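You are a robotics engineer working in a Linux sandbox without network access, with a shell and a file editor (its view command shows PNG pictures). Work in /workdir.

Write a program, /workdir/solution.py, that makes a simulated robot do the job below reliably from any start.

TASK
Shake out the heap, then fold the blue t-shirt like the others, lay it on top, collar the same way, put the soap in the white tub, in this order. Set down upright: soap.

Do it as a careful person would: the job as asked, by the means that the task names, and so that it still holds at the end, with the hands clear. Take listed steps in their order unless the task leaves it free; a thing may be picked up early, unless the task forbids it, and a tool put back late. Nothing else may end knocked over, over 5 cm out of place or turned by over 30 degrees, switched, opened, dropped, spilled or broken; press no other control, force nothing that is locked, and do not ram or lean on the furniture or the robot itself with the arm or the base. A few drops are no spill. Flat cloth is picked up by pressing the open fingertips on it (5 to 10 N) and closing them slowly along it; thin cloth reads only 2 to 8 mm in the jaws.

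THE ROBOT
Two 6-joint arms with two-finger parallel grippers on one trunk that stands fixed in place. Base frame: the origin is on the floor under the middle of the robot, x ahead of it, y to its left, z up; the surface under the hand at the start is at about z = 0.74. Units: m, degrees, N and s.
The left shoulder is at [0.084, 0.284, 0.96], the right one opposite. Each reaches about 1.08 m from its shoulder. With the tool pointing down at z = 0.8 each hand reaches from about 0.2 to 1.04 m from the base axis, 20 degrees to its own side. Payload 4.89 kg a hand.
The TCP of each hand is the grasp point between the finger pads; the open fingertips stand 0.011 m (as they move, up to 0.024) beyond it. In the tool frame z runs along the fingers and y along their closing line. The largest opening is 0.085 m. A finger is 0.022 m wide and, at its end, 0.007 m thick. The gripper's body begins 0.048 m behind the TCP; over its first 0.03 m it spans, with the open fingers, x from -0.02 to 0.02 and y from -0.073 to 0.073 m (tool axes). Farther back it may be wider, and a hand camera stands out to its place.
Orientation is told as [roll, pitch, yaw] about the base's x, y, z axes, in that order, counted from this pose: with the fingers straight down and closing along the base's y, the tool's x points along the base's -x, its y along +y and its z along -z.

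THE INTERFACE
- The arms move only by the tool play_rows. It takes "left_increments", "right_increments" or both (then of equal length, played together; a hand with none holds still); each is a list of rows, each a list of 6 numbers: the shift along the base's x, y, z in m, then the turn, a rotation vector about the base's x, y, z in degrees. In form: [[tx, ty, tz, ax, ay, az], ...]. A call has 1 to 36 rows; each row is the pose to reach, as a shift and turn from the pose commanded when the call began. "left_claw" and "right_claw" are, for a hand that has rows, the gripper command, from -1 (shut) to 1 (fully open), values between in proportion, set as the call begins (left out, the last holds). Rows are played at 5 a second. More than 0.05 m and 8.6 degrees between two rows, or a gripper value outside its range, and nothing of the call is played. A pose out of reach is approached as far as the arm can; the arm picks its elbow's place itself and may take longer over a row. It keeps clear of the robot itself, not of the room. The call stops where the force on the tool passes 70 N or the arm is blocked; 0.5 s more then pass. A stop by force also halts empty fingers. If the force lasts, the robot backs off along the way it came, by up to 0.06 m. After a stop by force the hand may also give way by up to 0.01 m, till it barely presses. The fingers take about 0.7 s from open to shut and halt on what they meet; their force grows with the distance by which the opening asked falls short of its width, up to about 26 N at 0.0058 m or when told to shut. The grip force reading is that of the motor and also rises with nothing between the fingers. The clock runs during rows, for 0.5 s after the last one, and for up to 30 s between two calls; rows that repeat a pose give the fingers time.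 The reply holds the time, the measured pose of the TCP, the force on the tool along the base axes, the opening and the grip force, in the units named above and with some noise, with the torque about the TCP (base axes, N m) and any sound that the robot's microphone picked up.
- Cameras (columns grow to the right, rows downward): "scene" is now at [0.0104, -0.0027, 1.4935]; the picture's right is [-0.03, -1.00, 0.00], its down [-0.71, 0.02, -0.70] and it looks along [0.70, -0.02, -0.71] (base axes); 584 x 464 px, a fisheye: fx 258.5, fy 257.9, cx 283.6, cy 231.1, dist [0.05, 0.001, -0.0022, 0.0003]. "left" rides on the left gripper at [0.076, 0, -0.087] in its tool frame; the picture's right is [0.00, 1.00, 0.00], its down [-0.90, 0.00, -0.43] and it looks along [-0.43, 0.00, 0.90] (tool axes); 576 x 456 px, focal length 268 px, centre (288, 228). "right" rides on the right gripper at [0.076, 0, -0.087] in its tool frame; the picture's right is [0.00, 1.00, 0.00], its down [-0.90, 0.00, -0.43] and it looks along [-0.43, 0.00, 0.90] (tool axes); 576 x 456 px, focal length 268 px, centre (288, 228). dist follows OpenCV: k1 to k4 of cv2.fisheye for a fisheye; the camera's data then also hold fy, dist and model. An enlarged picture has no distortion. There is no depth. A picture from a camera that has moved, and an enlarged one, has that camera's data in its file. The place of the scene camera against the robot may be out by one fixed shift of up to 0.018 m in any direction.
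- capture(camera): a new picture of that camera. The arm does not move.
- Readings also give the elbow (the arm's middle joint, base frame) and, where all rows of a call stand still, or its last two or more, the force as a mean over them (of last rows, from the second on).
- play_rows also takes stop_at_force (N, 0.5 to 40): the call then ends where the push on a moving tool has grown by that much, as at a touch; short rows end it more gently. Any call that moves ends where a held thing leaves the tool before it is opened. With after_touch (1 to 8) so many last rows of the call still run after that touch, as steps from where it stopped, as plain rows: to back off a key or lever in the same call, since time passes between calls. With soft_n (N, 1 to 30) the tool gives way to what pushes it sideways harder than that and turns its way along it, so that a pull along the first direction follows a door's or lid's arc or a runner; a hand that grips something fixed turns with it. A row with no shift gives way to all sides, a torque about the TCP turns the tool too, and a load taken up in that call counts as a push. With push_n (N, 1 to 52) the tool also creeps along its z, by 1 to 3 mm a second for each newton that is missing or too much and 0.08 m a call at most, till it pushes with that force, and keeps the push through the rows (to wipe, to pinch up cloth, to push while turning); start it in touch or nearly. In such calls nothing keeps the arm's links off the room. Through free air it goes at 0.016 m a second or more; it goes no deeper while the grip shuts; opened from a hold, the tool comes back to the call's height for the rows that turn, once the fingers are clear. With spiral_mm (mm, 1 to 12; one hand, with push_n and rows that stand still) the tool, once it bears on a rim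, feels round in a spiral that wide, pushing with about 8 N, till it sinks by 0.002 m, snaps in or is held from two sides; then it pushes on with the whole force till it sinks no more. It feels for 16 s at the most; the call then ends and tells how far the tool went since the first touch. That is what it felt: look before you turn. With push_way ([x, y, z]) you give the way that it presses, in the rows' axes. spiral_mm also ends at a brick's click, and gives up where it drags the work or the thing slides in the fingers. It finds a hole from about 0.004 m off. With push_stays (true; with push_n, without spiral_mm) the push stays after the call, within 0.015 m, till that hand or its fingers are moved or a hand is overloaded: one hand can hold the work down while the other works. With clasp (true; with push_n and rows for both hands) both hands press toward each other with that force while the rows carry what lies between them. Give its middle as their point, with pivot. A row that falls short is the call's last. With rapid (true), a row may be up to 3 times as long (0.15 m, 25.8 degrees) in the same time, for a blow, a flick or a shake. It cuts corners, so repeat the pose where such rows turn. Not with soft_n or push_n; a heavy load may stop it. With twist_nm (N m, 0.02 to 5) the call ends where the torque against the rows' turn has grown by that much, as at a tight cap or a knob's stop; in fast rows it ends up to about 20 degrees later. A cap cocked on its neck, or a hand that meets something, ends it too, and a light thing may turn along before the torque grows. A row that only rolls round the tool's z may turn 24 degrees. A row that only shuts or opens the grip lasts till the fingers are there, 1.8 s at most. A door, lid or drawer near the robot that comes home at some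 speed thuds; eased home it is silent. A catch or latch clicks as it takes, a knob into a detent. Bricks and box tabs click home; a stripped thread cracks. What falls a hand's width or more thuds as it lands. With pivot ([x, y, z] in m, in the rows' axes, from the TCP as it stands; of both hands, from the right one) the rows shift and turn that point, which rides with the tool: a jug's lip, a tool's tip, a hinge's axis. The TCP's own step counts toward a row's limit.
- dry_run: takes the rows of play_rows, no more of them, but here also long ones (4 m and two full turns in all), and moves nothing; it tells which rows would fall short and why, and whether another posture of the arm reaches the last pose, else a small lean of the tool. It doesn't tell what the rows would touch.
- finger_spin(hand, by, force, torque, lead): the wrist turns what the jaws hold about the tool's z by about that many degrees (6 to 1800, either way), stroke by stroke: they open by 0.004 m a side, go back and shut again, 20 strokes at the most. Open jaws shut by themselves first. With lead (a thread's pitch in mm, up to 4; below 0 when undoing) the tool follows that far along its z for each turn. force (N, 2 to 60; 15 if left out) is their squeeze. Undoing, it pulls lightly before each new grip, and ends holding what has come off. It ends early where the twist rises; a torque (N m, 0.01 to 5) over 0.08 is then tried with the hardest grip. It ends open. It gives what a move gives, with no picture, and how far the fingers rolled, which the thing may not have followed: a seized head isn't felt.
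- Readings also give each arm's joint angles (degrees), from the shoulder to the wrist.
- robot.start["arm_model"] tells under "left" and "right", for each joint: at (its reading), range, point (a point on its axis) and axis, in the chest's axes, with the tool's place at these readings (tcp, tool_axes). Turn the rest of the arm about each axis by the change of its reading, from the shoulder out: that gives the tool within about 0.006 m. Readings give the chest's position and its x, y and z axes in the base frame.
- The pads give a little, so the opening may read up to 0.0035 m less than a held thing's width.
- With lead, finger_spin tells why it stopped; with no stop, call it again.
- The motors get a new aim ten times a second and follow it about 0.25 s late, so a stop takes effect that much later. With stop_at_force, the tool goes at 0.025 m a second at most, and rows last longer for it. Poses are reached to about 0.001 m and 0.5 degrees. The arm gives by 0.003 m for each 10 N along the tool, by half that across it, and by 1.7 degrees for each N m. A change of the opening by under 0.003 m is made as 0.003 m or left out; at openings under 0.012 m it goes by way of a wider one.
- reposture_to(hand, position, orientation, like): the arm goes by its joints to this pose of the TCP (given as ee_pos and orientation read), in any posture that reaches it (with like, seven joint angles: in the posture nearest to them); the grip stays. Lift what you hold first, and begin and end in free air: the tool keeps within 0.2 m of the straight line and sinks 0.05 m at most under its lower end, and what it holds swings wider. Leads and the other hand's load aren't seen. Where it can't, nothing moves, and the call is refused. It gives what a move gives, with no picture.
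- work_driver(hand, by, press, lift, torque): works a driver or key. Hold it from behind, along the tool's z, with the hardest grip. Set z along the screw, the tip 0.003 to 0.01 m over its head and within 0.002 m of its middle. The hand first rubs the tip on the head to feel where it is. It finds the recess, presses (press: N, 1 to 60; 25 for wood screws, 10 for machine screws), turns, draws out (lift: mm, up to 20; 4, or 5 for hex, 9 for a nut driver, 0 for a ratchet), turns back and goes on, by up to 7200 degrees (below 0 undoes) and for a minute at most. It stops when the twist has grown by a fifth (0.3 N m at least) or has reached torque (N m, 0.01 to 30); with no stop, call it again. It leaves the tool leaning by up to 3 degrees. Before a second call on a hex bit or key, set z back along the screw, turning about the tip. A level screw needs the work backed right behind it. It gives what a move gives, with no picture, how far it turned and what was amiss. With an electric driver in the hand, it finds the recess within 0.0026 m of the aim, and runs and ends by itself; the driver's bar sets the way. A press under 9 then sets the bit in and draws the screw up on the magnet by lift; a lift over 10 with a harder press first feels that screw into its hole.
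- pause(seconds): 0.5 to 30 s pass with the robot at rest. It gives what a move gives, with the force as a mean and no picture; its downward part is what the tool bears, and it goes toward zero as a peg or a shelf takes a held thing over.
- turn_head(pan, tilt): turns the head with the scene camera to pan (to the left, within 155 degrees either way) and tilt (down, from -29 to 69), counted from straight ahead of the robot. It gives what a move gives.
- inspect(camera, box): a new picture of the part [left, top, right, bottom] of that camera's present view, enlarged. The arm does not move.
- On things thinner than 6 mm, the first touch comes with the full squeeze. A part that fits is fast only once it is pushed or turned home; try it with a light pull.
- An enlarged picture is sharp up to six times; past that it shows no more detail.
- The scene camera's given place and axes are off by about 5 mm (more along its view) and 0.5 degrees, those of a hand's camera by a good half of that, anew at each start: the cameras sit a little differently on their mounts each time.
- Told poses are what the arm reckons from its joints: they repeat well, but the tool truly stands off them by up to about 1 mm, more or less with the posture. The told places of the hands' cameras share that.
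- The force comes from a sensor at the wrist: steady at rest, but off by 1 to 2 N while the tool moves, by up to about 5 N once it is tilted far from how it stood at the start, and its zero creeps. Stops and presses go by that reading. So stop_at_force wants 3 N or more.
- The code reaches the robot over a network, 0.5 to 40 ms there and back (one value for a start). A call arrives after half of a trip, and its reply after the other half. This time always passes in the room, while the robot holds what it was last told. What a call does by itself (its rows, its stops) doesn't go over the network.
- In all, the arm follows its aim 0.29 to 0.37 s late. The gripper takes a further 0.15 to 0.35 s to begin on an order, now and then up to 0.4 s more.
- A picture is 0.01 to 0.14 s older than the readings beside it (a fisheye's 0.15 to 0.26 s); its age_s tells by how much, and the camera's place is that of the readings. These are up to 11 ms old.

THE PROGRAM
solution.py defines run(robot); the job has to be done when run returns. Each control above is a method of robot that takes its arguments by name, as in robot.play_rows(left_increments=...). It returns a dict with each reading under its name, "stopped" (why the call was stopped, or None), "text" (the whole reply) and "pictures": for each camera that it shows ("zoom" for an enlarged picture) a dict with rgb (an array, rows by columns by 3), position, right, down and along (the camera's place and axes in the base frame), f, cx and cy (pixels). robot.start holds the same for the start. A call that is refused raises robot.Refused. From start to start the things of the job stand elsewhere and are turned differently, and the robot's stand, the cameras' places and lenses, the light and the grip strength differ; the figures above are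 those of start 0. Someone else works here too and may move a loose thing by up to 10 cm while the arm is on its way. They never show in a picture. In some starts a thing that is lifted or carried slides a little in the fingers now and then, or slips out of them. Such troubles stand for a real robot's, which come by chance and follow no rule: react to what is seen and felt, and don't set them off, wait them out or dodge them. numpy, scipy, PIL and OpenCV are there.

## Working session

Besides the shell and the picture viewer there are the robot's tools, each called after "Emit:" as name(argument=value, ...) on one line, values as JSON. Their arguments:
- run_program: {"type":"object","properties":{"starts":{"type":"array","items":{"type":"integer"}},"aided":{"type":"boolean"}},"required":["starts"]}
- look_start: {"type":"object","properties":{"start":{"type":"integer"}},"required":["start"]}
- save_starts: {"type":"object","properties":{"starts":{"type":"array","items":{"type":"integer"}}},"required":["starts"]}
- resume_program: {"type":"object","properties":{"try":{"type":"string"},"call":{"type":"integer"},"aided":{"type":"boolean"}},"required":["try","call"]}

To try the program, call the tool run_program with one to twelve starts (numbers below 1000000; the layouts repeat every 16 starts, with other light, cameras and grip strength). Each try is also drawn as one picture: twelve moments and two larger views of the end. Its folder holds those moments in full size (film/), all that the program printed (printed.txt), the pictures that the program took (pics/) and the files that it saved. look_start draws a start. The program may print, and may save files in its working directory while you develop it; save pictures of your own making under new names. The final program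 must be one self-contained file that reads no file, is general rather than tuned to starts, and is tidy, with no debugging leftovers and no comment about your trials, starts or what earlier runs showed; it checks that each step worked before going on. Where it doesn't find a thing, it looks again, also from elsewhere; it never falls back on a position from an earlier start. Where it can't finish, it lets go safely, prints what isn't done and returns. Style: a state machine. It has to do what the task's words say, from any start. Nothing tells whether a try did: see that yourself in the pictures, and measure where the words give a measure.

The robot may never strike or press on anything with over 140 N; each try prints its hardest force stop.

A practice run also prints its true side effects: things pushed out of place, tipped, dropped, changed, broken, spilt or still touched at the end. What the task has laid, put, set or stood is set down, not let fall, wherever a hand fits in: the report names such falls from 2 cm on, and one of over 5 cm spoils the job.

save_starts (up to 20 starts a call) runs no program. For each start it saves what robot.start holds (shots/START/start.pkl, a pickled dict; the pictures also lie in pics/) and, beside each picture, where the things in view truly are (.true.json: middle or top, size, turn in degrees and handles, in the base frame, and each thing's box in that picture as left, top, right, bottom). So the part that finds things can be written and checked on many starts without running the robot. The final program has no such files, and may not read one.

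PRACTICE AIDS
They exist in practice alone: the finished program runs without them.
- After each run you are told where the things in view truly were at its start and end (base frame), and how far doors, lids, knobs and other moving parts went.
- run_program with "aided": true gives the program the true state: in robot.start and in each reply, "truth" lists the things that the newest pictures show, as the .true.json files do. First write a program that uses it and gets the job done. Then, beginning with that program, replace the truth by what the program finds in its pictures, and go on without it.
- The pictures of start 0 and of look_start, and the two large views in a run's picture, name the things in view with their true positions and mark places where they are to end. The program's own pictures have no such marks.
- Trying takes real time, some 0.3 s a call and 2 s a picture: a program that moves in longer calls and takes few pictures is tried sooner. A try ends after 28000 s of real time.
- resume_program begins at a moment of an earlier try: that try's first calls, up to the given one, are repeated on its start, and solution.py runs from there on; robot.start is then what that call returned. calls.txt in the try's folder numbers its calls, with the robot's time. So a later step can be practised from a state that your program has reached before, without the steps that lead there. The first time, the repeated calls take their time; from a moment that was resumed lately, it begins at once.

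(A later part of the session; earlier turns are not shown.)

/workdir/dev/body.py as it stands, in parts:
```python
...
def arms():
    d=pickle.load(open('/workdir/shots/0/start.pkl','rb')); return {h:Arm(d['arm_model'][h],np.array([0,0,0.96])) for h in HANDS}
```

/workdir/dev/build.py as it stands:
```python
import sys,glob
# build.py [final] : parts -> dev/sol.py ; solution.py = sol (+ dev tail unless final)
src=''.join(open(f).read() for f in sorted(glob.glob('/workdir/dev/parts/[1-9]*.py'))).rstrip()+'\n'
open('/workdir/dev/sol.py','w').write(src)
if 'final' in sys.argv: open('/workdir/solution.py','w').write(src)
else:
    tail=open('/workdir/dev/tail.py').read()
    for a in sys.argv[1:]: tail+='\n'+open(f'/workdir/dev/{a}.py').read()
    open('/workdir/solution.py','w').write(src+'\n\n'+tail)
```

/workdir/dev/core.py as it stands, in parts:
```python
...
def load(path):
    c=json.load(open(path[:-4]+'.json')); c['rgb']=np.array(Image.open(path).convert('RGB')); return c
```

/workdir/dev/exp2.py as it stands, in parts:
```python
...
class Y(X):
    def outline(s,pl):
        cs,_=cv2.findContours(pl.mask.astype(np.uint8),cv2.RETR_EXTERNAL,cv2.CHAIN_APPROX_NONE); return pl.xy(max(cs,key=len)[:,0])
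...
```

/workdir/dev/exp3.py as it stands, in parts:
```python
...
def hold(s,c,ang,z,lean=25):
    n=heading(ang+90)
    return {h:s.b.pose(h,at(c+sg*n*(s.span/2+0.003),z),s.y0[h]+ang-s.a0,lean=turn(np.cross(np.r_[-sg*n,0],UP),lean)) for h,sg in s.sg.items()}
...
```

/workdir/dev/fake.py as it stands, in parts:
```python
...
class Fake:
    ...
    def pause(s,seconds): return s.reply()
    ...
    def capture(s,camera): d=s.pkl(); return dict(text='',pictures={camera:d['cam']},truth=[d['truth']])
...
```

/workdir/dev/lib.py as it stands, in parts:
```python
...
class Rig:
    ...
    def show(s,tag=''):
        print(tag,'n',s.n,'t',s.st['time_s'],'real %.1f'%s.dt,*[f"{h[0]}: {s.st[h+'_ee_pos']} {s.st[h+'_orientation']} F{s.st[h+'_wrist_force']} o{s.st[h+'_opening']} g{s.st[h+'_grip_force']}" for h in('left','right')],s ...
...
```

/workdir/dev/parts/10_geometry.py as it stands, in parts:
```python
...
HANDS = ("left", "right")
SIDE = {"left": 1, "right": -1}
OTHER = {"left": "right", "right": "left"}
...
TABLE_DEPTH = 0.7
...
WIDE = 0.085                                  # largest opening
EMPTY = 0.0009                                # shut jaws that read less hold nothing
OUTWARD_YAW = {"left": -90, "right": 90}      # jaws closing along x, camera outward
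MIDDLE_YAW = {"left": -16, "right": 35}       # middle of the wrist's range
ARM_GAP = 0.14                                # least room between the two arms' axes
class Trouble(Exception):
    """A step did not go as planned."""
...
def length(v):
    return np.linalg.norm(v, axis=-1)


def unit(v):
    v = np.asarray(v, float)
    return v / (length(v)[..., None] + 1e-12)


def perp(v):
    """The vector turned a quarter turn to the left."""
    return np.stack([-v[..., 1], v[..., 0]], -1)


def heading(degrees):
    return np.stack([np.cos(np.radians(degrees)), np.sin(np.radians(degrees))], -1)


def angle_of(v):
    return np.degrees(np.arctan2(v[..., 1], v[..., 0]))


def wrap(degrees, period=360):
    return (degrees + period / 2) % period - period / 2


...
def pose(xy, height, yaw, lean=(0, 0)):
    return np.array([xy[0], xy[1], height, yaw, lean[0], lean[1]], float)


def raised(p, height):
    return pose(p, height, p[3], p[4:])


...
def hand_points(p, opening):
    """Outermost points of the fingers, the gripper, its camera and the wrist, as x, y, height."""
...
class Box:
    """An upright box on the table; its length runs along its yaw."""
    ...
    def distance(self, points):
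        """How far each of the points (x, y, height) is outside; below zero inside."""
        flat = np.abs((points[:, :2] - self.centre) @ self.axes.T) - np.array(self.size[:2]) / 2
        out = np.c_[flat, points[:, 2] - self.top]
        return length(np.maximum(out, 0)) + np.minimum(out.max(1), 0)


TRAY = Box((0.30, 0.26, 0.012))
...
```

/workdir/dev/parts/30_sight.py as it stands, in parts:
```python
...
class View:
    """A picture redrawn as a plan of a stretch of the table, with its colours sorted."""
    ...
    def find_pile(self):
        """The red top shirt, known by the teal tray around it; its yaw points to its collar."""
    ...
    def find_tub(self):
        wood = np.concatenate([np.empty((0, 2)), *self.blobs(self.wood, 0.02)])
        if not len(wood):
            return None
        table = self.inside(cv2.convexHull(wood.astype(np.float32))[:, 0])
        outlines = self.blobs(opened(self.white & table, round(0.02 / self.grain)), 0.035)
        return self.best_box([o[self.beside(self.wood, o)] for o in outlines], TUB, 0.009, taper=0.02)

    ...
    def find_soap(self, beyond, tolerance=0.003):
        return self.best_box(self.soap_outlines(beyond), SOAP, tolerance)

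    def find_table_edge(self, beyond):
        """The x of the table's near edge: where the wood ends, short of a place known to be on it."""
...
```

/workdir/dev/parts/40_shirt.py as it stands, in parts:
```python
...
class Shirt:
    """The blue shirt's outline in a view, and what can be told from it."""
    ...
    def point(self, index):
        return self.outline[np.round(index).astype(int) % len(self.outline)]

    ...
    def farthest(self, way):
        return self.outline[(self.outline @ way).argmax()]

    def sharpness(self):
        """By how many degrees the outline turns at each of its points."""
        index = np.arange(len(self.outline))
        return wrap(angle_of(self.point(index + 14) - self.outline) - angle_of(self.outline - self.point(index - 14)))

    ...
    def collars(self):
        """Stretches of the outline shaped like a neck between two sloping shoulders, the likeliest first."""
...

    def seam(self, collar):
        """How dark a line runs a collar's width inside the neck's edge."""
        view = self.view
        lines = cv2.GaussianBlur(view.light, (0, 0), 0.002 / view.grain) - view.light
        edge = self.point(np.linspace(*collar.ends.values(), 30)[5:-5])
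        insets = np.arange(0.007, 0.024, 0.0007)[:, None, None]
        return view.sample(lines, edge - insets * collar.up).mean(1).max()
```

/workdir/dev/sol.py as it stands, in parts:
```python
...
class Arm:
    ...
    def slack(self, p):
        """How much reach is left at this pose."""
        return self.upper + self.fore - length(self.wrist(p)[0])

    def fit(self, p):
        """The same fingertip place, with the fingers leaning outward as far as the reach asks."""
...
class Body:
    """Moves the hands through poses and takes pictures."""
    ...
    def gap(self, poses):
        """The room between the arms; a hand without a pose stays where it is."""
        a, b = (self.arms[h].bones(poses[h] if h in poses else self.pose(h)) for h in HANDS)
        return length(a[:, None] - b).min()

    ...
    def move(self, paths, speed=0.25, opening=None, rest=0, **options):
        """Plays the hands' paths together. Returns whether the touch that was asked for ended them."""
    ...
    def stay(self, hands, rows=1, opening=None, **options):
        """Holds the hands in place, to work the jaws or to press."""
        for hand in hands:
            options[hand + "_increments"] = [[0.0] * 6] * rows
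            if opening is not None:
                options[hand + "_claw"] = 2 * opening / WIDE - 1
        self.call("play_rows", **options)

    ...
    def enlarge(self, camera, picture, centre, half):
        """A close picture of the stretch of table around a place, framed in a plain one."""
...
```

View /workdir/dev/v/m.png

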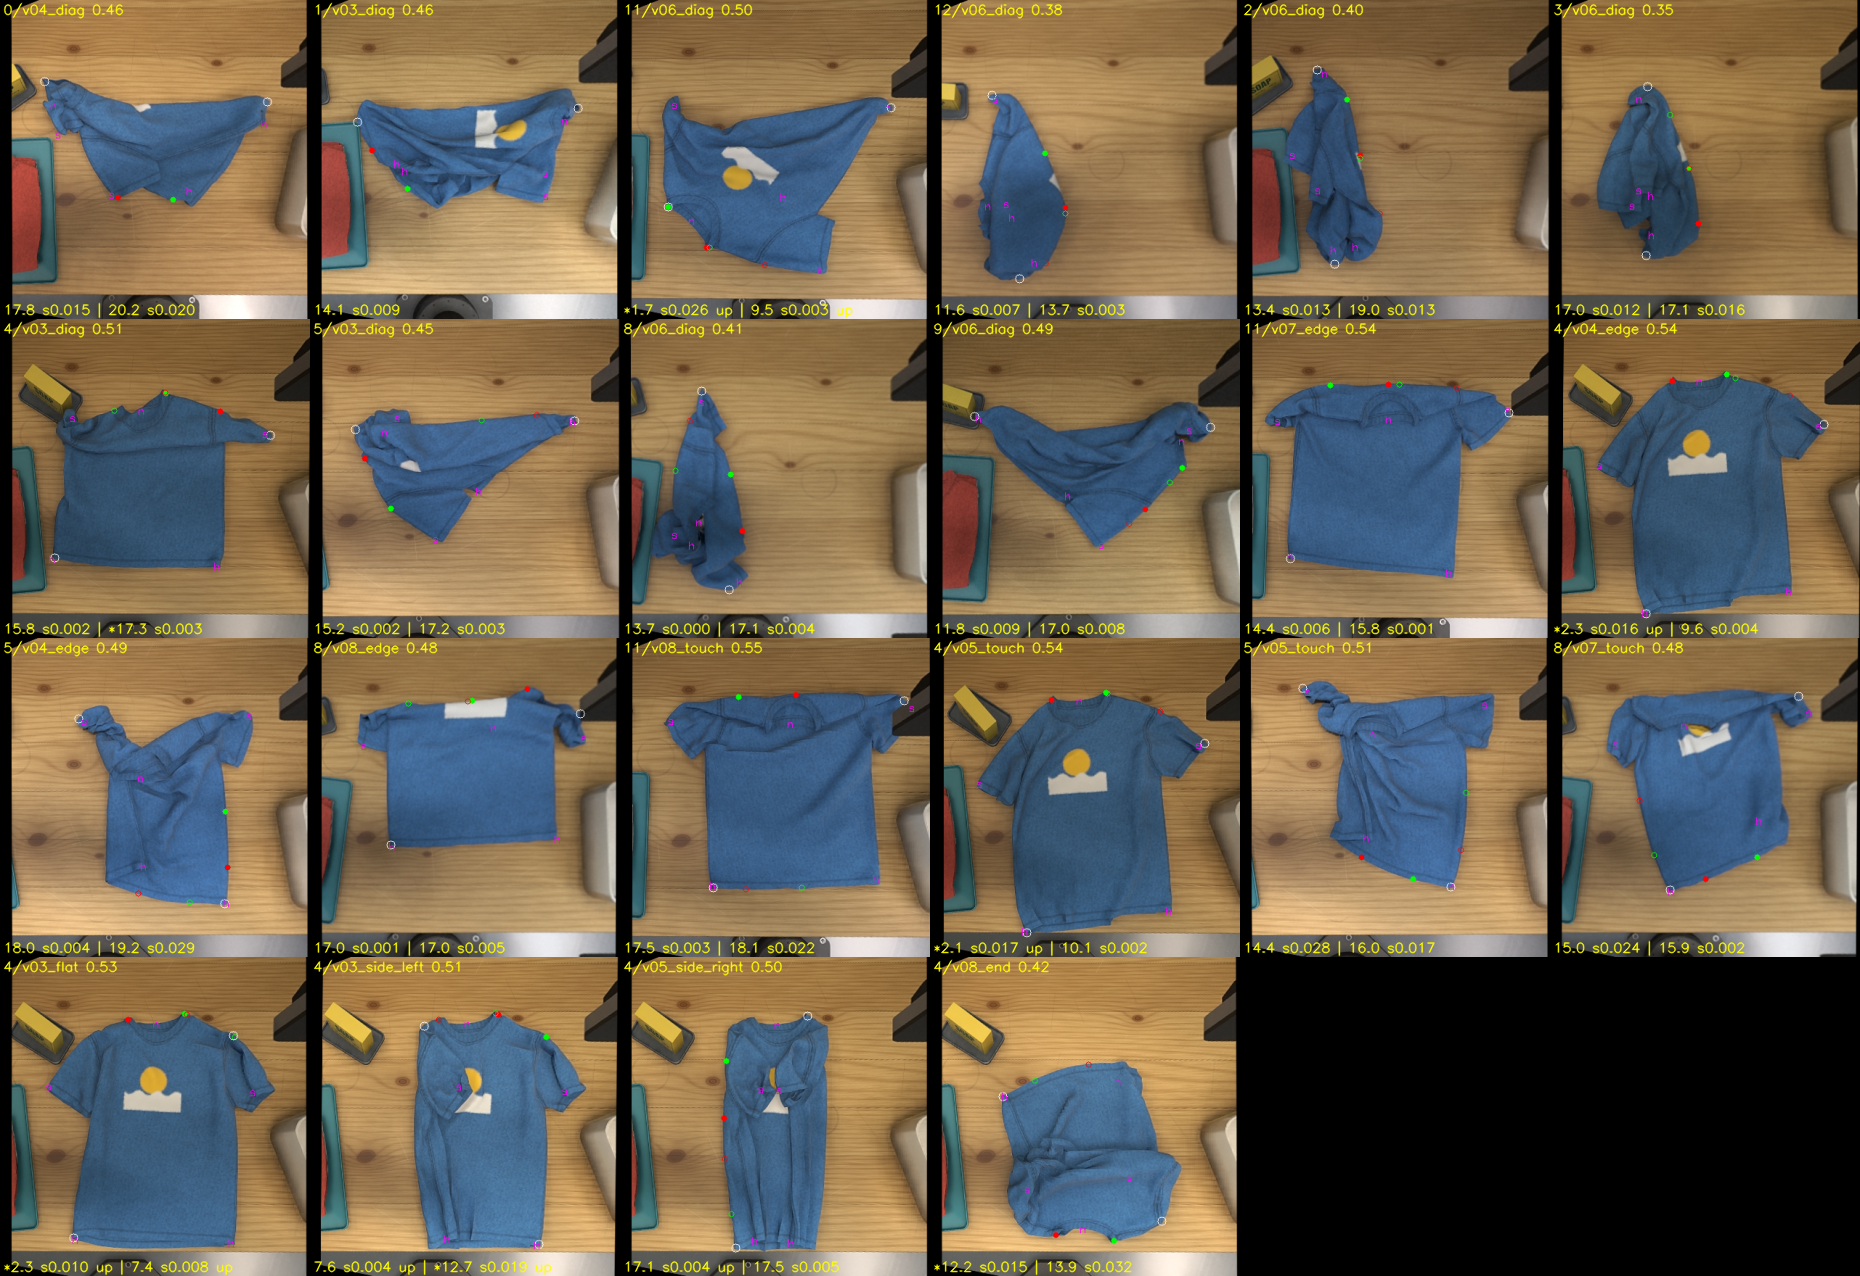

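```bash
cd /workdir/dev/parts && python3 - <<'E'
s=open('40_shirt.py').read()
a=s.index("    def seam(self")
s=s[:a]+'''    def collar(self):
        found = self.collars()
        return found[0] if found[0].doubt < 6.5 else None

    def along_shoulder(self, collar, hand, distance):
        """The outline's point that far outward from that hand's neck point."""
        outward = np.sign(collar.ends[hand] - collar.ends[OTHER[hand]])
        return self.point(collar.ends[hand] + outward * np.asarray(distance) / self.STEP)

    def sleeve_tip(self, collar, hand):
        stretch = self.along_shoulder(collar, hand, np.arange(0.12, 0.29, self.STEP))
        return stretch[length(stretch - collar.neck).argmax()]

    def lay_out(self):
        """The shirt's frame and corners if its body lies flat with the hem toward the robot, else None."""
        hem = {h: self.farthest(np.array([-1.0, SIDE[h]])) for h in HANDS}
        origin, up = (hem["left"] + hem["right"]) / 2, -perp(unit(hem["left"] - hem["right"]))
        sides = [Frame(origin, up).span(self.outline, height) for height in (0.05, 0.1, 0.15, 0.2)]
        widths = [length(hem["left"] - hem["right"]), *np.ptp(sides, axis=1)]
        if min(widths) < 0.295 or max(widths) > 0.35 or np.abs(np.mean(sides, axis=1)).max() > 0.03:
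            return None
        return Frame(origin, up)


@dataclass
class Frame:
    """Places on a garment: how far up from an origin, and how far to the left of it."""
    origin: np.ndarray
    up: np.ndarray

    @property
    def left(self):
        return perp(self.up)

    def place(self, up, left):
        return self.origin + up * self.up + left * self.left

    def measure(self, xy):
        return (xy - self.origin) @ self.up, (xy - self.origin) @ self.left

    def span(self, outline, height):
        """Where the outline's right and left sides are at that height."""
        up, left = self.measure(outline)
        band = left[np.abs(up - height) < 0.008]
        return (band.min(), band.max()) if len(band) else (0.0, 0.0)

    def reach(self, outline, offset):
        """Where the outline's lower and upper ends are at that offset from the middle."""
        return Frame(self.origin, -self.left).span(outline, -offset)


'''
open('40_shirt.py','w').write(s)
E
cat > 50_work.py <<'E'
# ---------------------------------------------------------------- working at the table

@dataclass
class Grip:
    place: np.ndarray       # between the fingertips
    inward: np.ndarray      # the jaws close along this line
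    yaw: float              # of the two yaws that do so, the one nearer to this is taken
    scoop: float = 0.0      # lean of the fingers toward inward
    slew: float = 60.0      # how far the closing line may be turned to gain reach or room


class Bench:
    """What stands on the table, and the hand movements that all the steps share."""

    def __init__(self, robot):
        self.body = Body(robot)
        self.edge = self.pile = self.soap = self.tub = None
        self.lane = 0.0

    def obstacles(self):
        wall = Box((0.2, 4.0, 1.0), centre=np.array([self.edge + TABLE_DEPTH + 0.1, 0.0]))
        tray = replace(TRAY, centre=self.pile.centre, yaw=self.pile.yaw)
        return [wall, tray, self.pile, self.tub, replace(self.soap, size=(0.11, 0.05, 0.06))]

    def room(self, points, obstacles=None):
        return min(box.distance(points).min() for box in obstacles or self.obstacles())

    def free_span(self, near, far):
        """The right and left ends of the bare table between the tub and the pile, over that stretch of x."""
        xs, ys = np.arange(self.edge + near, self.edge + far, 0.02), np.arange(-0.4, 0.6, 0.005)
        places = np.array([(x, y, 0.0) for y in ys for x in xs])
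        _, tray, _, tub, soap = self.obstacles()
        right, left = (np.any(blocked.reshape(len(ys), -1), axis=1) for blocked in
                       (tub.distance(places) < 0.01, (tray.distance(places) < 0) | (soap.distance(places) < 0.025)))
        return ys[right].max(initial=-0.4), ys[left & (ys > ys[right].max(initial=-0.4))].min(initial=0.6)

    def choose_lane(self):
        """The y of the strip of table on which the shirt is worked."""
        right, left = self.free_span(0.1, 0.45)
        spare = max(0.0, (left - right) / 2 - 0.27)
        self.lane = float(np.clip(0.03, (left + right) / 2 - spare, (left + right) / 2 + spare))

    def spot(self, depth, aside=0.0):
        return np.array([self.edge + depth, self.lane + aside])

    def overlook(self, hand, place, height):
        """The pose from which a hand's camera sees down on a place."""
        return pose(place - [0, SIDE[hand] * 0.02], height, OUTWARD_YAW[hand])

    def parked(self, hand):
        return self.overlook(hand, self.pile.centre if hand == "left" else self.tub.centre, 0.42)

    def travel(self, goals, opening=WIDE, then=None):
        """Takes the hands up, over to their goals and on to the poses of then; one by one if they would meet."""
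        body = self.body
        starts = {h: body.pose(h) for h in goals}
        lifts = {h: raised(p, max(p[2], 0.13)) for h, p in starts.items()}
        overs = {h: raised(p, max(p[2], 0.13)) for h, p in goals.items()}
        orders = [[overs]] + [[{**lifts, first: overs[first]}, overs] for first in goals if len(goals) > 1]

        def tightest(order):
            stops = [lifts, *order]
            return min(body.gap({h: body.arms[h].fit(a[h] + t * (b[h] - a[h])) for h in goals})
                       for a, b in zip(stops, stops[1:]) for t in np.linspace(0.1, 0.9, 7))

        order = orders[0] if tightest(orders[0]) > ARM_GAP + 0.02 else max(orders, key=tightest)
        stops = [lifts, *order, goals] + ([{**goals, **then}] if then else [])
        body.move({h: [stop[h] for stop in stops] for h in goals}, [0.4] + [0.6] * len(order) + [0.4, 0.2][:1 + bool(then)],
                  opening, rest=0 if then else 1)

    def pinch_poses(self, hand, grip, opening):
        """Poses for a pinch that are in reach and clear of other things, each with its awkwardness."""
        arm, obstacles, found = self.body.arms[hand], self.obstacles(), []
        yaw = grip.yaw + wrap(angle_of(grip.inward) - 90 - grip.yaw, 180)
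        slews = [s for s in range(-60, 61, 15) if abs(s) <= grip.slew]
        options = sorted((abs(slew) + 0.9 * abs(tilt) + 1.5 * abs(tip), slew, tilt, tip)
                         for slew, tilt, tip in product(slews, range(-45, 46, 5), (-20, -10, 0, 10, 20)))
        for cost, slew, tilt, tip in options:
            closing = heading(yaw + slew + 90)
            closing *= np.sign(closing @ grip.inward)
            p = pose(grip.place, 0, yaw + slew, tilt * heading(yaw + slew) + (grip.scoop + tip) * closing)
            if abs(p[3] - MIDDLE_YAW[hand]) > 172 or arm.slack(raised(p, 0.03)) < 0.012:
                continue
            points = hand_points(p, opening)
            p[2] = -points[:6, 2].min()
            points[:, 2] += p[2]
            on_table = points[6:][points[6:, 0] > self.edge - 0.02]
            if self.room(points[6:], obstacles) > 0.012 and self.room(points[:6], obstacles) > 0.004 \
                    and on_table[:, 2].min(initial=1) > 0.015:
                found.append((cost, p))
                if len(found) == 60:
                    break
        return found

    def plan_pinch(self, grips, opening):
        """The least awkward poses for these grips that keep the arms apart, or None."""
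        choices = {h: self.pinch_poses(h, grip, opening) for h, grip in grips.items()}
        bones = {h: [self.body.arms[h].bones(p) for _, p in found] for h, found in choices.items()}
        picks = product(*(range(len(found)) for found in choices.values()))
        for pick in sorted(picks, key=lambda pick: sum(choices[h][k][0] for h, k in zip(grips, pick))):
            pair = [bones[h][k] for h, k in zip(grips, pick)]
            if len(pair) == 1 or length(pair[0][:, None] - pair[1]).min() > ARM_GAP + 0.01:
                return {h: choices[h][k][1] for h, k in zip(grips, pick)}
        return None

    def pinch(self, poses, opening, force=7, thickness=0.008):
        """Presses the open fingertips on the cloth, shuts them along it and checks the hold."""
        if poses is None:
            raise Trouble("the cloth cannot be reached where it should be pinched")
        self.travel({h: raised(poses[h], 0.08) if h in poses else self.parked(h) for h in HANDS}, opening,
                    then={h: raised(p, p[2] + thickness) for h, p in poses.items()})
        self.body.stay(poses, 3, push_n=force)
        self.body.stay(poses, 1, 0.0, push_n=force)
        self.check_hold(poses)
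        return {h: self.body.pose(h) for h in poses}

    def check_hold(self, hands):
        if any(self.body.opening(h) < EMPTY for h in hands):
            raise Trouble("a hand does not hold the cloth")

    def carry(self, stops, speed=0.25, **options):
        """Moves the holding hands through stops, each a pose for every one of them, and checks the hold."""
        self.body.move({h: [stop[h] for stop in stops] for h in stops[0]}, speed, **options)
        self.check_hold(stops[0])

    def shake(self, stop):
        low = {h: raised(p, p[2] - 0.1) for h, p in stop.items()}
        self.carry([low, low, stop, stop] * 2, 0.6, rest=1)

    def track(self, view):
        """Notes where the tub or the soap stand now, as far as a view shows them."""
        self.soap = view.find_soap(self.edge, 0.002) or self.soap

    def look(self):
        """Sees the shirt from above, and where the things beside it stand by now."""
        body = self.body
        self.travel({"left": pose(self.spot(0.2, 0.07), 0.46, OUTWARD_YAW["left"]), "right": self.parked("right")})
        self.tub = View(body.capture("right"), self.tub.centre, (0.32, 0.32), grain=0.003).find_tub() or self.tub
        picture = body.capture("left")
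        close = body.enlarge("left", picture, self.spot(0.28), (0.3, 0.27))
        view = View(close, self.spot(0.28), (0.34, 0.33))
        self.track(view)
        self.choose_lane()
        return Shirt(view)


E
cat > 60_job.py <<'E'
# ---------------------------------------------------------------- the job

class Job(Bench):
    """The state machine: each state does one step, checks it and returns the next state."""
    MOST_MOVES = 30
    MOST_TROUBLES = 10

    def __init__(self, robot):
        super().__init__(robot)
        self.undone = ["shake out the heap", "fold the shirt", "lay it on the pile", "put the soap in the tub"]
        self.moves = []
        self.shirt = self.collar = self.frame = self.target = None

    def run(self):
        state, troubles = self.survey, 0
        while state is not None:
            try:
                state = state()
            except Trouble as trouble:
                print(f"{state.__name__}: {trouble}")
                troubles += 1
                state = self.recover if troubles < self.MOST_TROUBLES else None
        if self.undone:
            print("Not done: " + ", ".join(self.undone))

    def recover(self):
        """Sets down what the hands still hold, then takes up the step that is due."""
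        if self.tub is None or self.soap is None or self.edge is None:
            return self.survey
        self.let_go()
        return self.examine

    def let_go(self):
        body = self.body
        holding = [h for h in HANDS if EMPTY < body.opening(h) < 0.016]
        poses = {h: body.pose(h) for h in holding}
        if any(p[2] > 0.04 for p in poses.values()):
            shift = self.spot(0.33) - np.mean([p[:2] for p in poses.values()], 0)
            body.move({h: [raised(p, max(p[2], 0.15)), pose(p[:2] + shift, 0.15, p[3], p[4:]),
                           pose(p[:2] + shift, 0.04, p[3], p[4:])] for h, p in poses.items()})
        if holding:
            body.stay(holding, 1, 0.04)

    # ------------------------------------------------------------ finding things

    def survey(self):
        """Finds the pile and the tub with the head, then measures everything from above."""
        body = self.body
        self.travel({h: pose((0.48, SIDE[h] * 0.7), 0.4, OUTWARD_YAW[h]) for h in HANDS})
        for pan, tilt in ((0, 45), (25, 40), (-25, 40), (0, 30)):
            body.call("turn_head", pan=pan, tilt=tilt)
            view = View(body.capture("scene"), (0.75, 0.05), (0.45, 0.8), grain=0.003)
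            self.pile, self.tub = view.find_pile() or self.pile, view.find_tub() or self.tub
            if self.pile and self.tub:
                break
        else:
            raise Trouble("the pile or the white tub is not in view")
        pile = None
        for shift in ((0.08, 0.0), (0.0, 0.06), (0.14, -0.1)):
            self.travel({"left": self.overlook("left", self.pile.centre + shift, 0.46), "right": self.parked("right")})
            picture = body.capture("left")
            view = View(picture, self.pile.centre + [0.05, -0.12], (0.45, 0.35), grain=0.002)
            self.edge = view.find_table_edge(self.pile.centre[0] - 0.1) or self.edge
            self.soap = view.find_soap(self.pile.centre[0] - 0.15) or self.soap
            pile = self.measure_pile(picture) or pile
            if pile and self.edge and self.soap:
                self.pile = pile
                self.choose_lane()
                return self.examine
        raise Trouble("the soap, the pile or the table's edge is not in view")

    def measure_pile(self, picture):
        close = self.body.enlarge("left", picture, self.pile.centre, (0.17, 0.17))
        return View(close, self.pile.centre, (0.2, 0.2), grain=0.001).find_pile()

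    # ------------------------------------------------------------ shaking out

    def examine(self):
        """Looks at the shirt and picks the move that gets it nearer to lying flat, face down, collar far."""
        if len(self.moves) >= self.MOST_MOVES:
            print("The shirt would not come flat and fold.")
            return None
        shirt = self.shirt = self.look()
        collar, frame = shirt.collar(), shirt.lay_out()
        last = self.moves[-1] if self.moves else None
        if collar:
            shoulders = {h: shirt.along_shoulder(collar, h, 0.062) for h in HANDS}
            if abs(wrap(angle_of(shoulders["left"] - shoulders["right"]) - 90)) > 100:
                self.target = shirt.sleeve_tip(collar, "left")
                return self.draw
            if frame and self.lies_flat(collar, frame):
                self.collar, self.frame = collar, Frame(frame.origin, unit(collar.neck - frame.origin))
                self.done("shake out the heap")
                return self.fold_sides
            if self.moves[-4:] != ["spread"] * 4:
                self.target = shoulders
                return self.spread
        elif frame and self.moves[-3:] != ["spread"] * 3 and not shirt.view.yellow[shirt.mask].any():
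            tops = {h: frame.reach(shirt.outline, SIDE[h] * 0.125)[1] for h in HANDS}
            if min(tops.values()) > 0.4:
                self.target = {h: frame.place(tops[h], SIDE[h] * 0.125) for h in HANDS}
                return self.spread
        ends = shirt.ends()
        if last == "draw" and length(ends[0] - ends[1]) > 0.5:
            self.target = ends
            return self.stretch
        self.target = shirt.outline[(0.0003 * np.clip(shirt.sharpness(), 0, 110) - shirt.outline[:, 0]).argmax()]
        return self.draw

    def done(self, step):
        if step in self.undone:
            self.undone.remove(step)

    def lies_flat(self, collar, frame):
        up, aside = frame.measure(collar.neck)
        tips = [SIDE[h] * frame.measure(self.shirt.sleeve_tip(collar, h))[1] for h in HANDS]
        return (not collar.face_up and 0.45 < up < 0.5 and abs(aside) < 0.045 and min(tips) > 0.185
                and abs(angle_of(collar.neck - frame.origin)) < 12 and frame.origin[0] > self.edge)

    def corner_grip(self, hand, corner):
        inward = self.shirt.inward(corner)
        place = corner + 0.02 * inward
        place[0] = max(place[0], self.edge + 0.015)
        return Grip(place, perp(inward), OUTWARD_YAW[hand] / 3)

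    def draw(self):
        """Lifts the shirt by a corner, shakes it and draws it in over the table's edge: its farthest corner trails."""
        self.moves.append("draw")
        plans = (self.plan_pinch({h: self.corner_grip(h, self.target)}, 0.045) for h in HANDS)
        (hand, held), = self.pinch(next(filter(None, plans), None), 0.045, thickness=0.014).items()
        arm = self.body.arms[hand]
        end = self.spot(0.545)
        end[1] += SIDE[hand] * min(0.1, max(0.0, length(end - arm.base[:2]) - 1.04) * 2.5)
        high = {hand: pose(self.spot(0.16), 0.58, held[3])}
        self.carry([{hand: raised(held, 0.16)}, high], 0.4)
        self.shake(high)
        way = [(self.spot(-0.05), 0.56), (self.spot(-0.05), 0.2), (self.spot(0.06), 0.06), (end, 0.025)]
        self.carry([{hand: pose(place, height, held[3])} for place, height in way], [0.3, 0.4, 0.25, 0.25])
        self.body.stay([hand], 1, 0.045)
        return self.examine

    def stretch(self):
        """Shakes the shirt between its two farthest corners and lays it down spread: the collar comes to show."""
        self.moves.append("stretch")
        ends = sorted(self.target, key=lambda p: -p.sum())
        plans = (self.plan_pinch({h: self.corner_grip(h, end) for h, end in zip(HANDS, order)}, 0.045)
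                 for order in (ends, ends[::-1]))
        held = self.pinch(next(filter(None, plans), None), 0.045, thickness=0.012)
        line = held["left"][:2] - held["right"][:2]
        turn, half = wrap(90 - angle_of(line)), min(length(line) - 0.03, 0.46) / 2
        yaws = {h: np.clip(held[h][3] + turn, MIDDLE_YAW[h] - 150, MIDDLE_YAW[h] + 150) for h in HANDS}

        def stop(depth, height, free=(-1, 1)):
            ys = np.clip([self.lane + half, self.lane - half], *free)
            return {h: pose((self.edge + depth, y), height, yaws[h]) for h, y in zip(HANDS, ys)}

        self.carry([{h: raised(p, 0.16) for h, p in held.items()}, stop(0.16, 0.48)], 0.4)
        self.shake(stop(0.16, 0.48))
        free = np.add(self.free_span(0.28, 0.45), (0.06, -0.06))
        self.carry([stop(-0.05, 0.45), stop(-0.05, 0.2), stop(0.05, 0.13), stop(0.22, 0.13), stop(0.34, 0.11, free),
                    stop(0.4, 0.025, free)], [0.3, 0.4, 0.25, 0.25, 0.25, 0.25])
        self.body.stay(HANDS, 1, 0.045)
        return self.examine

    def spread(self):
        """Shakes the shirt out by its shoulders and draws it flat onto the table."""
        self.moves.append("spread")
        line = self.target["left"] - self.target["right"]
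        turn = wrap(angle_of(line) - 90)
        grips = {}
        for hand, edge in self.target.items():
            inward = self.shirt.inward(edge, 0.03)
            grips[hand] = Grip(edge + 0.012 * inward, perp(unit(line)) * np.sign(perp(line) @ inward),
                               OUTWARD_YAW[hand] + turn)
        held = self.pinch(self.plan_pinch(grips, 0.04), 0.04)
        width = length(held["left"][:2] - held["right"][:2])

        def stop(depth, height, wider=0.0, lean=0):
            return {h: pose(self.spot(depth, SIDE[h] * (width + wider) / 2), height, OUTWARD_YAW[h], (lean, 0))
                    for h in HANDS}

        self.carry([{h: raised(p, 0.12) for h, p in held.items()}, stop(0.08, 0.52, -0.01)], 0.35)
        self.shake(stop(0.08, 0.52, -0.01))
        self.carry([stop(0.0, 0.5, -0.04, -50), stop(0.0, 0.5, -0.01, -50)], 0.4)
        self.carry([stop(0.0, 0.5, 0.06, -50)], stop_at_force=3)
        width = self.body.pose("left")[1] - self.body.pose("right")[1] - 0.008
        self.carry([stop(-0.04, 0.47, 0, -30), stop(-0.04, 0.3, 0, -10), stop(0.15, 0.12), stop(0.45, 0.04),
                    stop(0.458, 0.01)])
        self.body.stay(HANDS, 1, 0.04)
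        return self.examine

E
cat > 70_fold.py <<'E'
    def fold_sides(self):
        return None


E
cat > 90_run.py <<'E'
def run(robot):
    Job(robot).run()
E
cat > ../tail.py <<'E'
# ---- development only
import sys, os, re, time, pickle, traceback
from PIL import Image
DEV = dict(n=0, k=0, truth={}, pic=None, t0=time.time())
def truth(name='blue t-shirt'): return DEV['truth'].get(name)
def startno(): return int(re.search(r'start(\d+)', os.getcwd()).group(1))
_call = Body.call
def call(s, name, **k):
    r = _call(s, name, **k); DEV['n'] += 1
    for t in r.get('truth') or []: DEV['truth'][t['name']] = t
    for p in (r.get('pictures') or {}).values(): DEV['pic'] = p
    extra = [l for l in r['text'].split('\n') if not l.startswith(('left_', 'right_', 'chest', 'head', 'time_s', 'left joints', 'right joints', 'stops so'))]
    if name in ('play_rows', 'pause'):
        f = lambda h: '%s(%.3f %.3f %.3f|%.0f %.0f %.0f) F%.0f,%.0f,%.0f o%.1f' % (h[0], *s.pose(h), *s.now[h + '_wrist_force'], s.opening(h) * 1000)
        print('  #%d t%.0f' % (DEV['n'], s.now['time_s']), *[f(h) for h in HANDS if h + '_increments' in k], *extra)
    return r
Body.call = call
_rows = Body.rows
def rows(s, paths, speed):
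    r = _rows(s, paths, speed); g = min(s.gap(dict(zip(paths, x))) for x in r[::2])
    if g < 0.14: print('  gap %.3f' % g)
    return r
Body.rows = rows
def keep(job, tag, view=None, pic=None):
    DEV['k'] += 1; name = 'v%02d_%s' % (DEV['k'], tag)
    Image.fromarray(view.rgb if view else pic['rgb']).save(name + '.png')
    t = truth(); print('PIC', name, 'call', DEV['n'], t and (t['own_corners'], t['neck'], t['lies_open'], t['top_z']))
    if view: pickle.dump(dict(cam=DEV['pic'], E=job.edge, yc=job.lane, truth=t, state={k: (vars(v) if isinstance(v, Box) else v) for k, v in vars(job).items() if k in ('edge', 'lane', 'pile', 'tub', 'soap')}), open(name + '.pkl', 'wb'))
def side_view(job, tag, centre, half=0.25):
    keep(job, tag, pic=job.body.enlarge('scene', job.body.capture('scene'), np.array(centre), (half, half)))
_look = Bench.look
def look(s, *a, **k):
    sh = _look(s, *a, **k); keep(s, s.moves[-1] if s.moves else 'heap', sh.view)
    print('  lane %.3f' % s.lane, 'collars', [(round(float(c.doubt), 1), bool(c.face_up)) for c in sh.collars()[:2]], 'ends %.3f' % length(np.subtract(*sh.ends())), 'frame', sh.lay_out() is not None, 'tub', s.tub.centre.round(3), 'soap', s.soap.centre.round(3))
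    return sh
Bench.look = look
def logged(f):
    def g(s): print('STATE', f.__name__, 't%.0f real %.0f call %d' % (s.body.now['time_s'], time.time() - DEV['t0'], DEV['n'])); return f(s)
    g.__name__ = f.__name__; return g
for _n in ('survey recover draw stretch spread fold_sides fold_half stack check_stack adjust fetch_soap take_soap place_soap check_soap').split():
    if hasattr(Job, _n): setattr(Job, _n, logged(getattr(Job, _n)))
def restore(robot, path):
    if 'left_ee_pos' not in robot.start: robot.start.update(robot.pause(seconds=0.5))
    if 'arm_model' not in robot.start: robot.start['arm_model'] = pickle.load(open('/workdir/shots/0/start.pkl', 'rb'))['arm_model']
    job = Job(robot)
    for k, v in pickle.load(open(path, 'rb'))['state'].items(): setattr(job, k, Box(**v) if isinstance(v, dict) else v)
    return job
def main(robot): Job(robot).run()
def run(robot):
    sys.stdout = open('log.txt', 'w', buffering=1)
    try: main(robot)
    except Exception: traceback.print_exc(file=sys.stdout)
    print('END real %.0f' % (time.time() - DEV['t0']))
E
cd /workdir; python3 dev/build.py; cat dev/fake.py dev/dry.py
```

```text
"kinematic stand-in for the robot: checks row limits and reach, no physics"
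from core import *
class Fake:
    class Refused(Exception): pass
    def __init__(s,n=4,pkl=None):
        s.start=pickle.load(open(f'/workdir/shots/{n}/start.pkl','rb')); s.st={k:v for k,v in s.start.items() if k.startswith(('left_','right_','time'))}
        s.reach={h:Reach(s.start['arm_model'][h],np.array([0,0,0.96])) for h in HANDS}; s.pkl=pkl; s.t=0
    def reply(s,**k): return dict(s.st,text='',stopped=None,time_s=s.t,**k)
    def play_rows(s,**k):
        lim=3 if k.get('rapid') else 1
        for h in HANDS:
            rows=k.get(h+'_increments')
            if not rows: continue
            assert len(rows)<=36
            p0=np.array(s.st[h+'_ee_pos']); r0=Rotation.from_euler('xyz',s.st[h+'_orientation'],degrees=True); lp,lr=p0,r0
            for r in rows:
                p=p0+r[:3]; R=Rotation.from_rotvec(r[3:],degrees=True)*r0
                assert np.linalg.norm(p-lp)<=0.05*lim and np.degrees((R*lr.inv()).magnitude())<=8.6*lim,('row too long',h)
                if s.reach[h].slack(p,R)<0: print('!!! out of reach',h,p.round(3),s.reach[h].slack(p,R))
                lp,lr=p,R
            s.st[h+'_ee_pos']=lp.round(4).tolist(); s.st[h+'_orientation']=lr.as_euler('xyz',degrees=True).round(1).tolist(); n=len(rows)
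            if h+'_claw' in k: s.st[h+'_opening']=max(0.003,(k[h+'_claw']+1)/2*0.085)
        s.t+=n/5+0.5
        return s.reply()
    def pause(s,seconds): return s.reply()
    def turn_head(s,**k): return s.reply()
    def capture(s,camera): d=s.pkl(); return dict(text='',pictures={camera:d['cam']},truth=[d['truth']])
    def inspect(s,camera,box): d=s.pkl(); return dict(text='',pictures={'zoom':d['cam']},truth=[d['truth']])
import sys,io,contextlib,importlib,pickle,os
sys.path.insert(0,'/workdir/dev'); os.makedirs('/tmp/t',exist_ok=True); os.chdir('/tmp/t')
import fake
m=importlib.import_module(sys.argv[1]); m.quiet=lambda:None
L=[pickle.load(open('/workdir/runs/'+f,'rb')) for f in sys.argv[2:]]
f=fake.Fake(4,lambda:L[0])
for h in('left','right'): f.st[h+'_wrist_force']=[0,0,0]
m.run(f)
```

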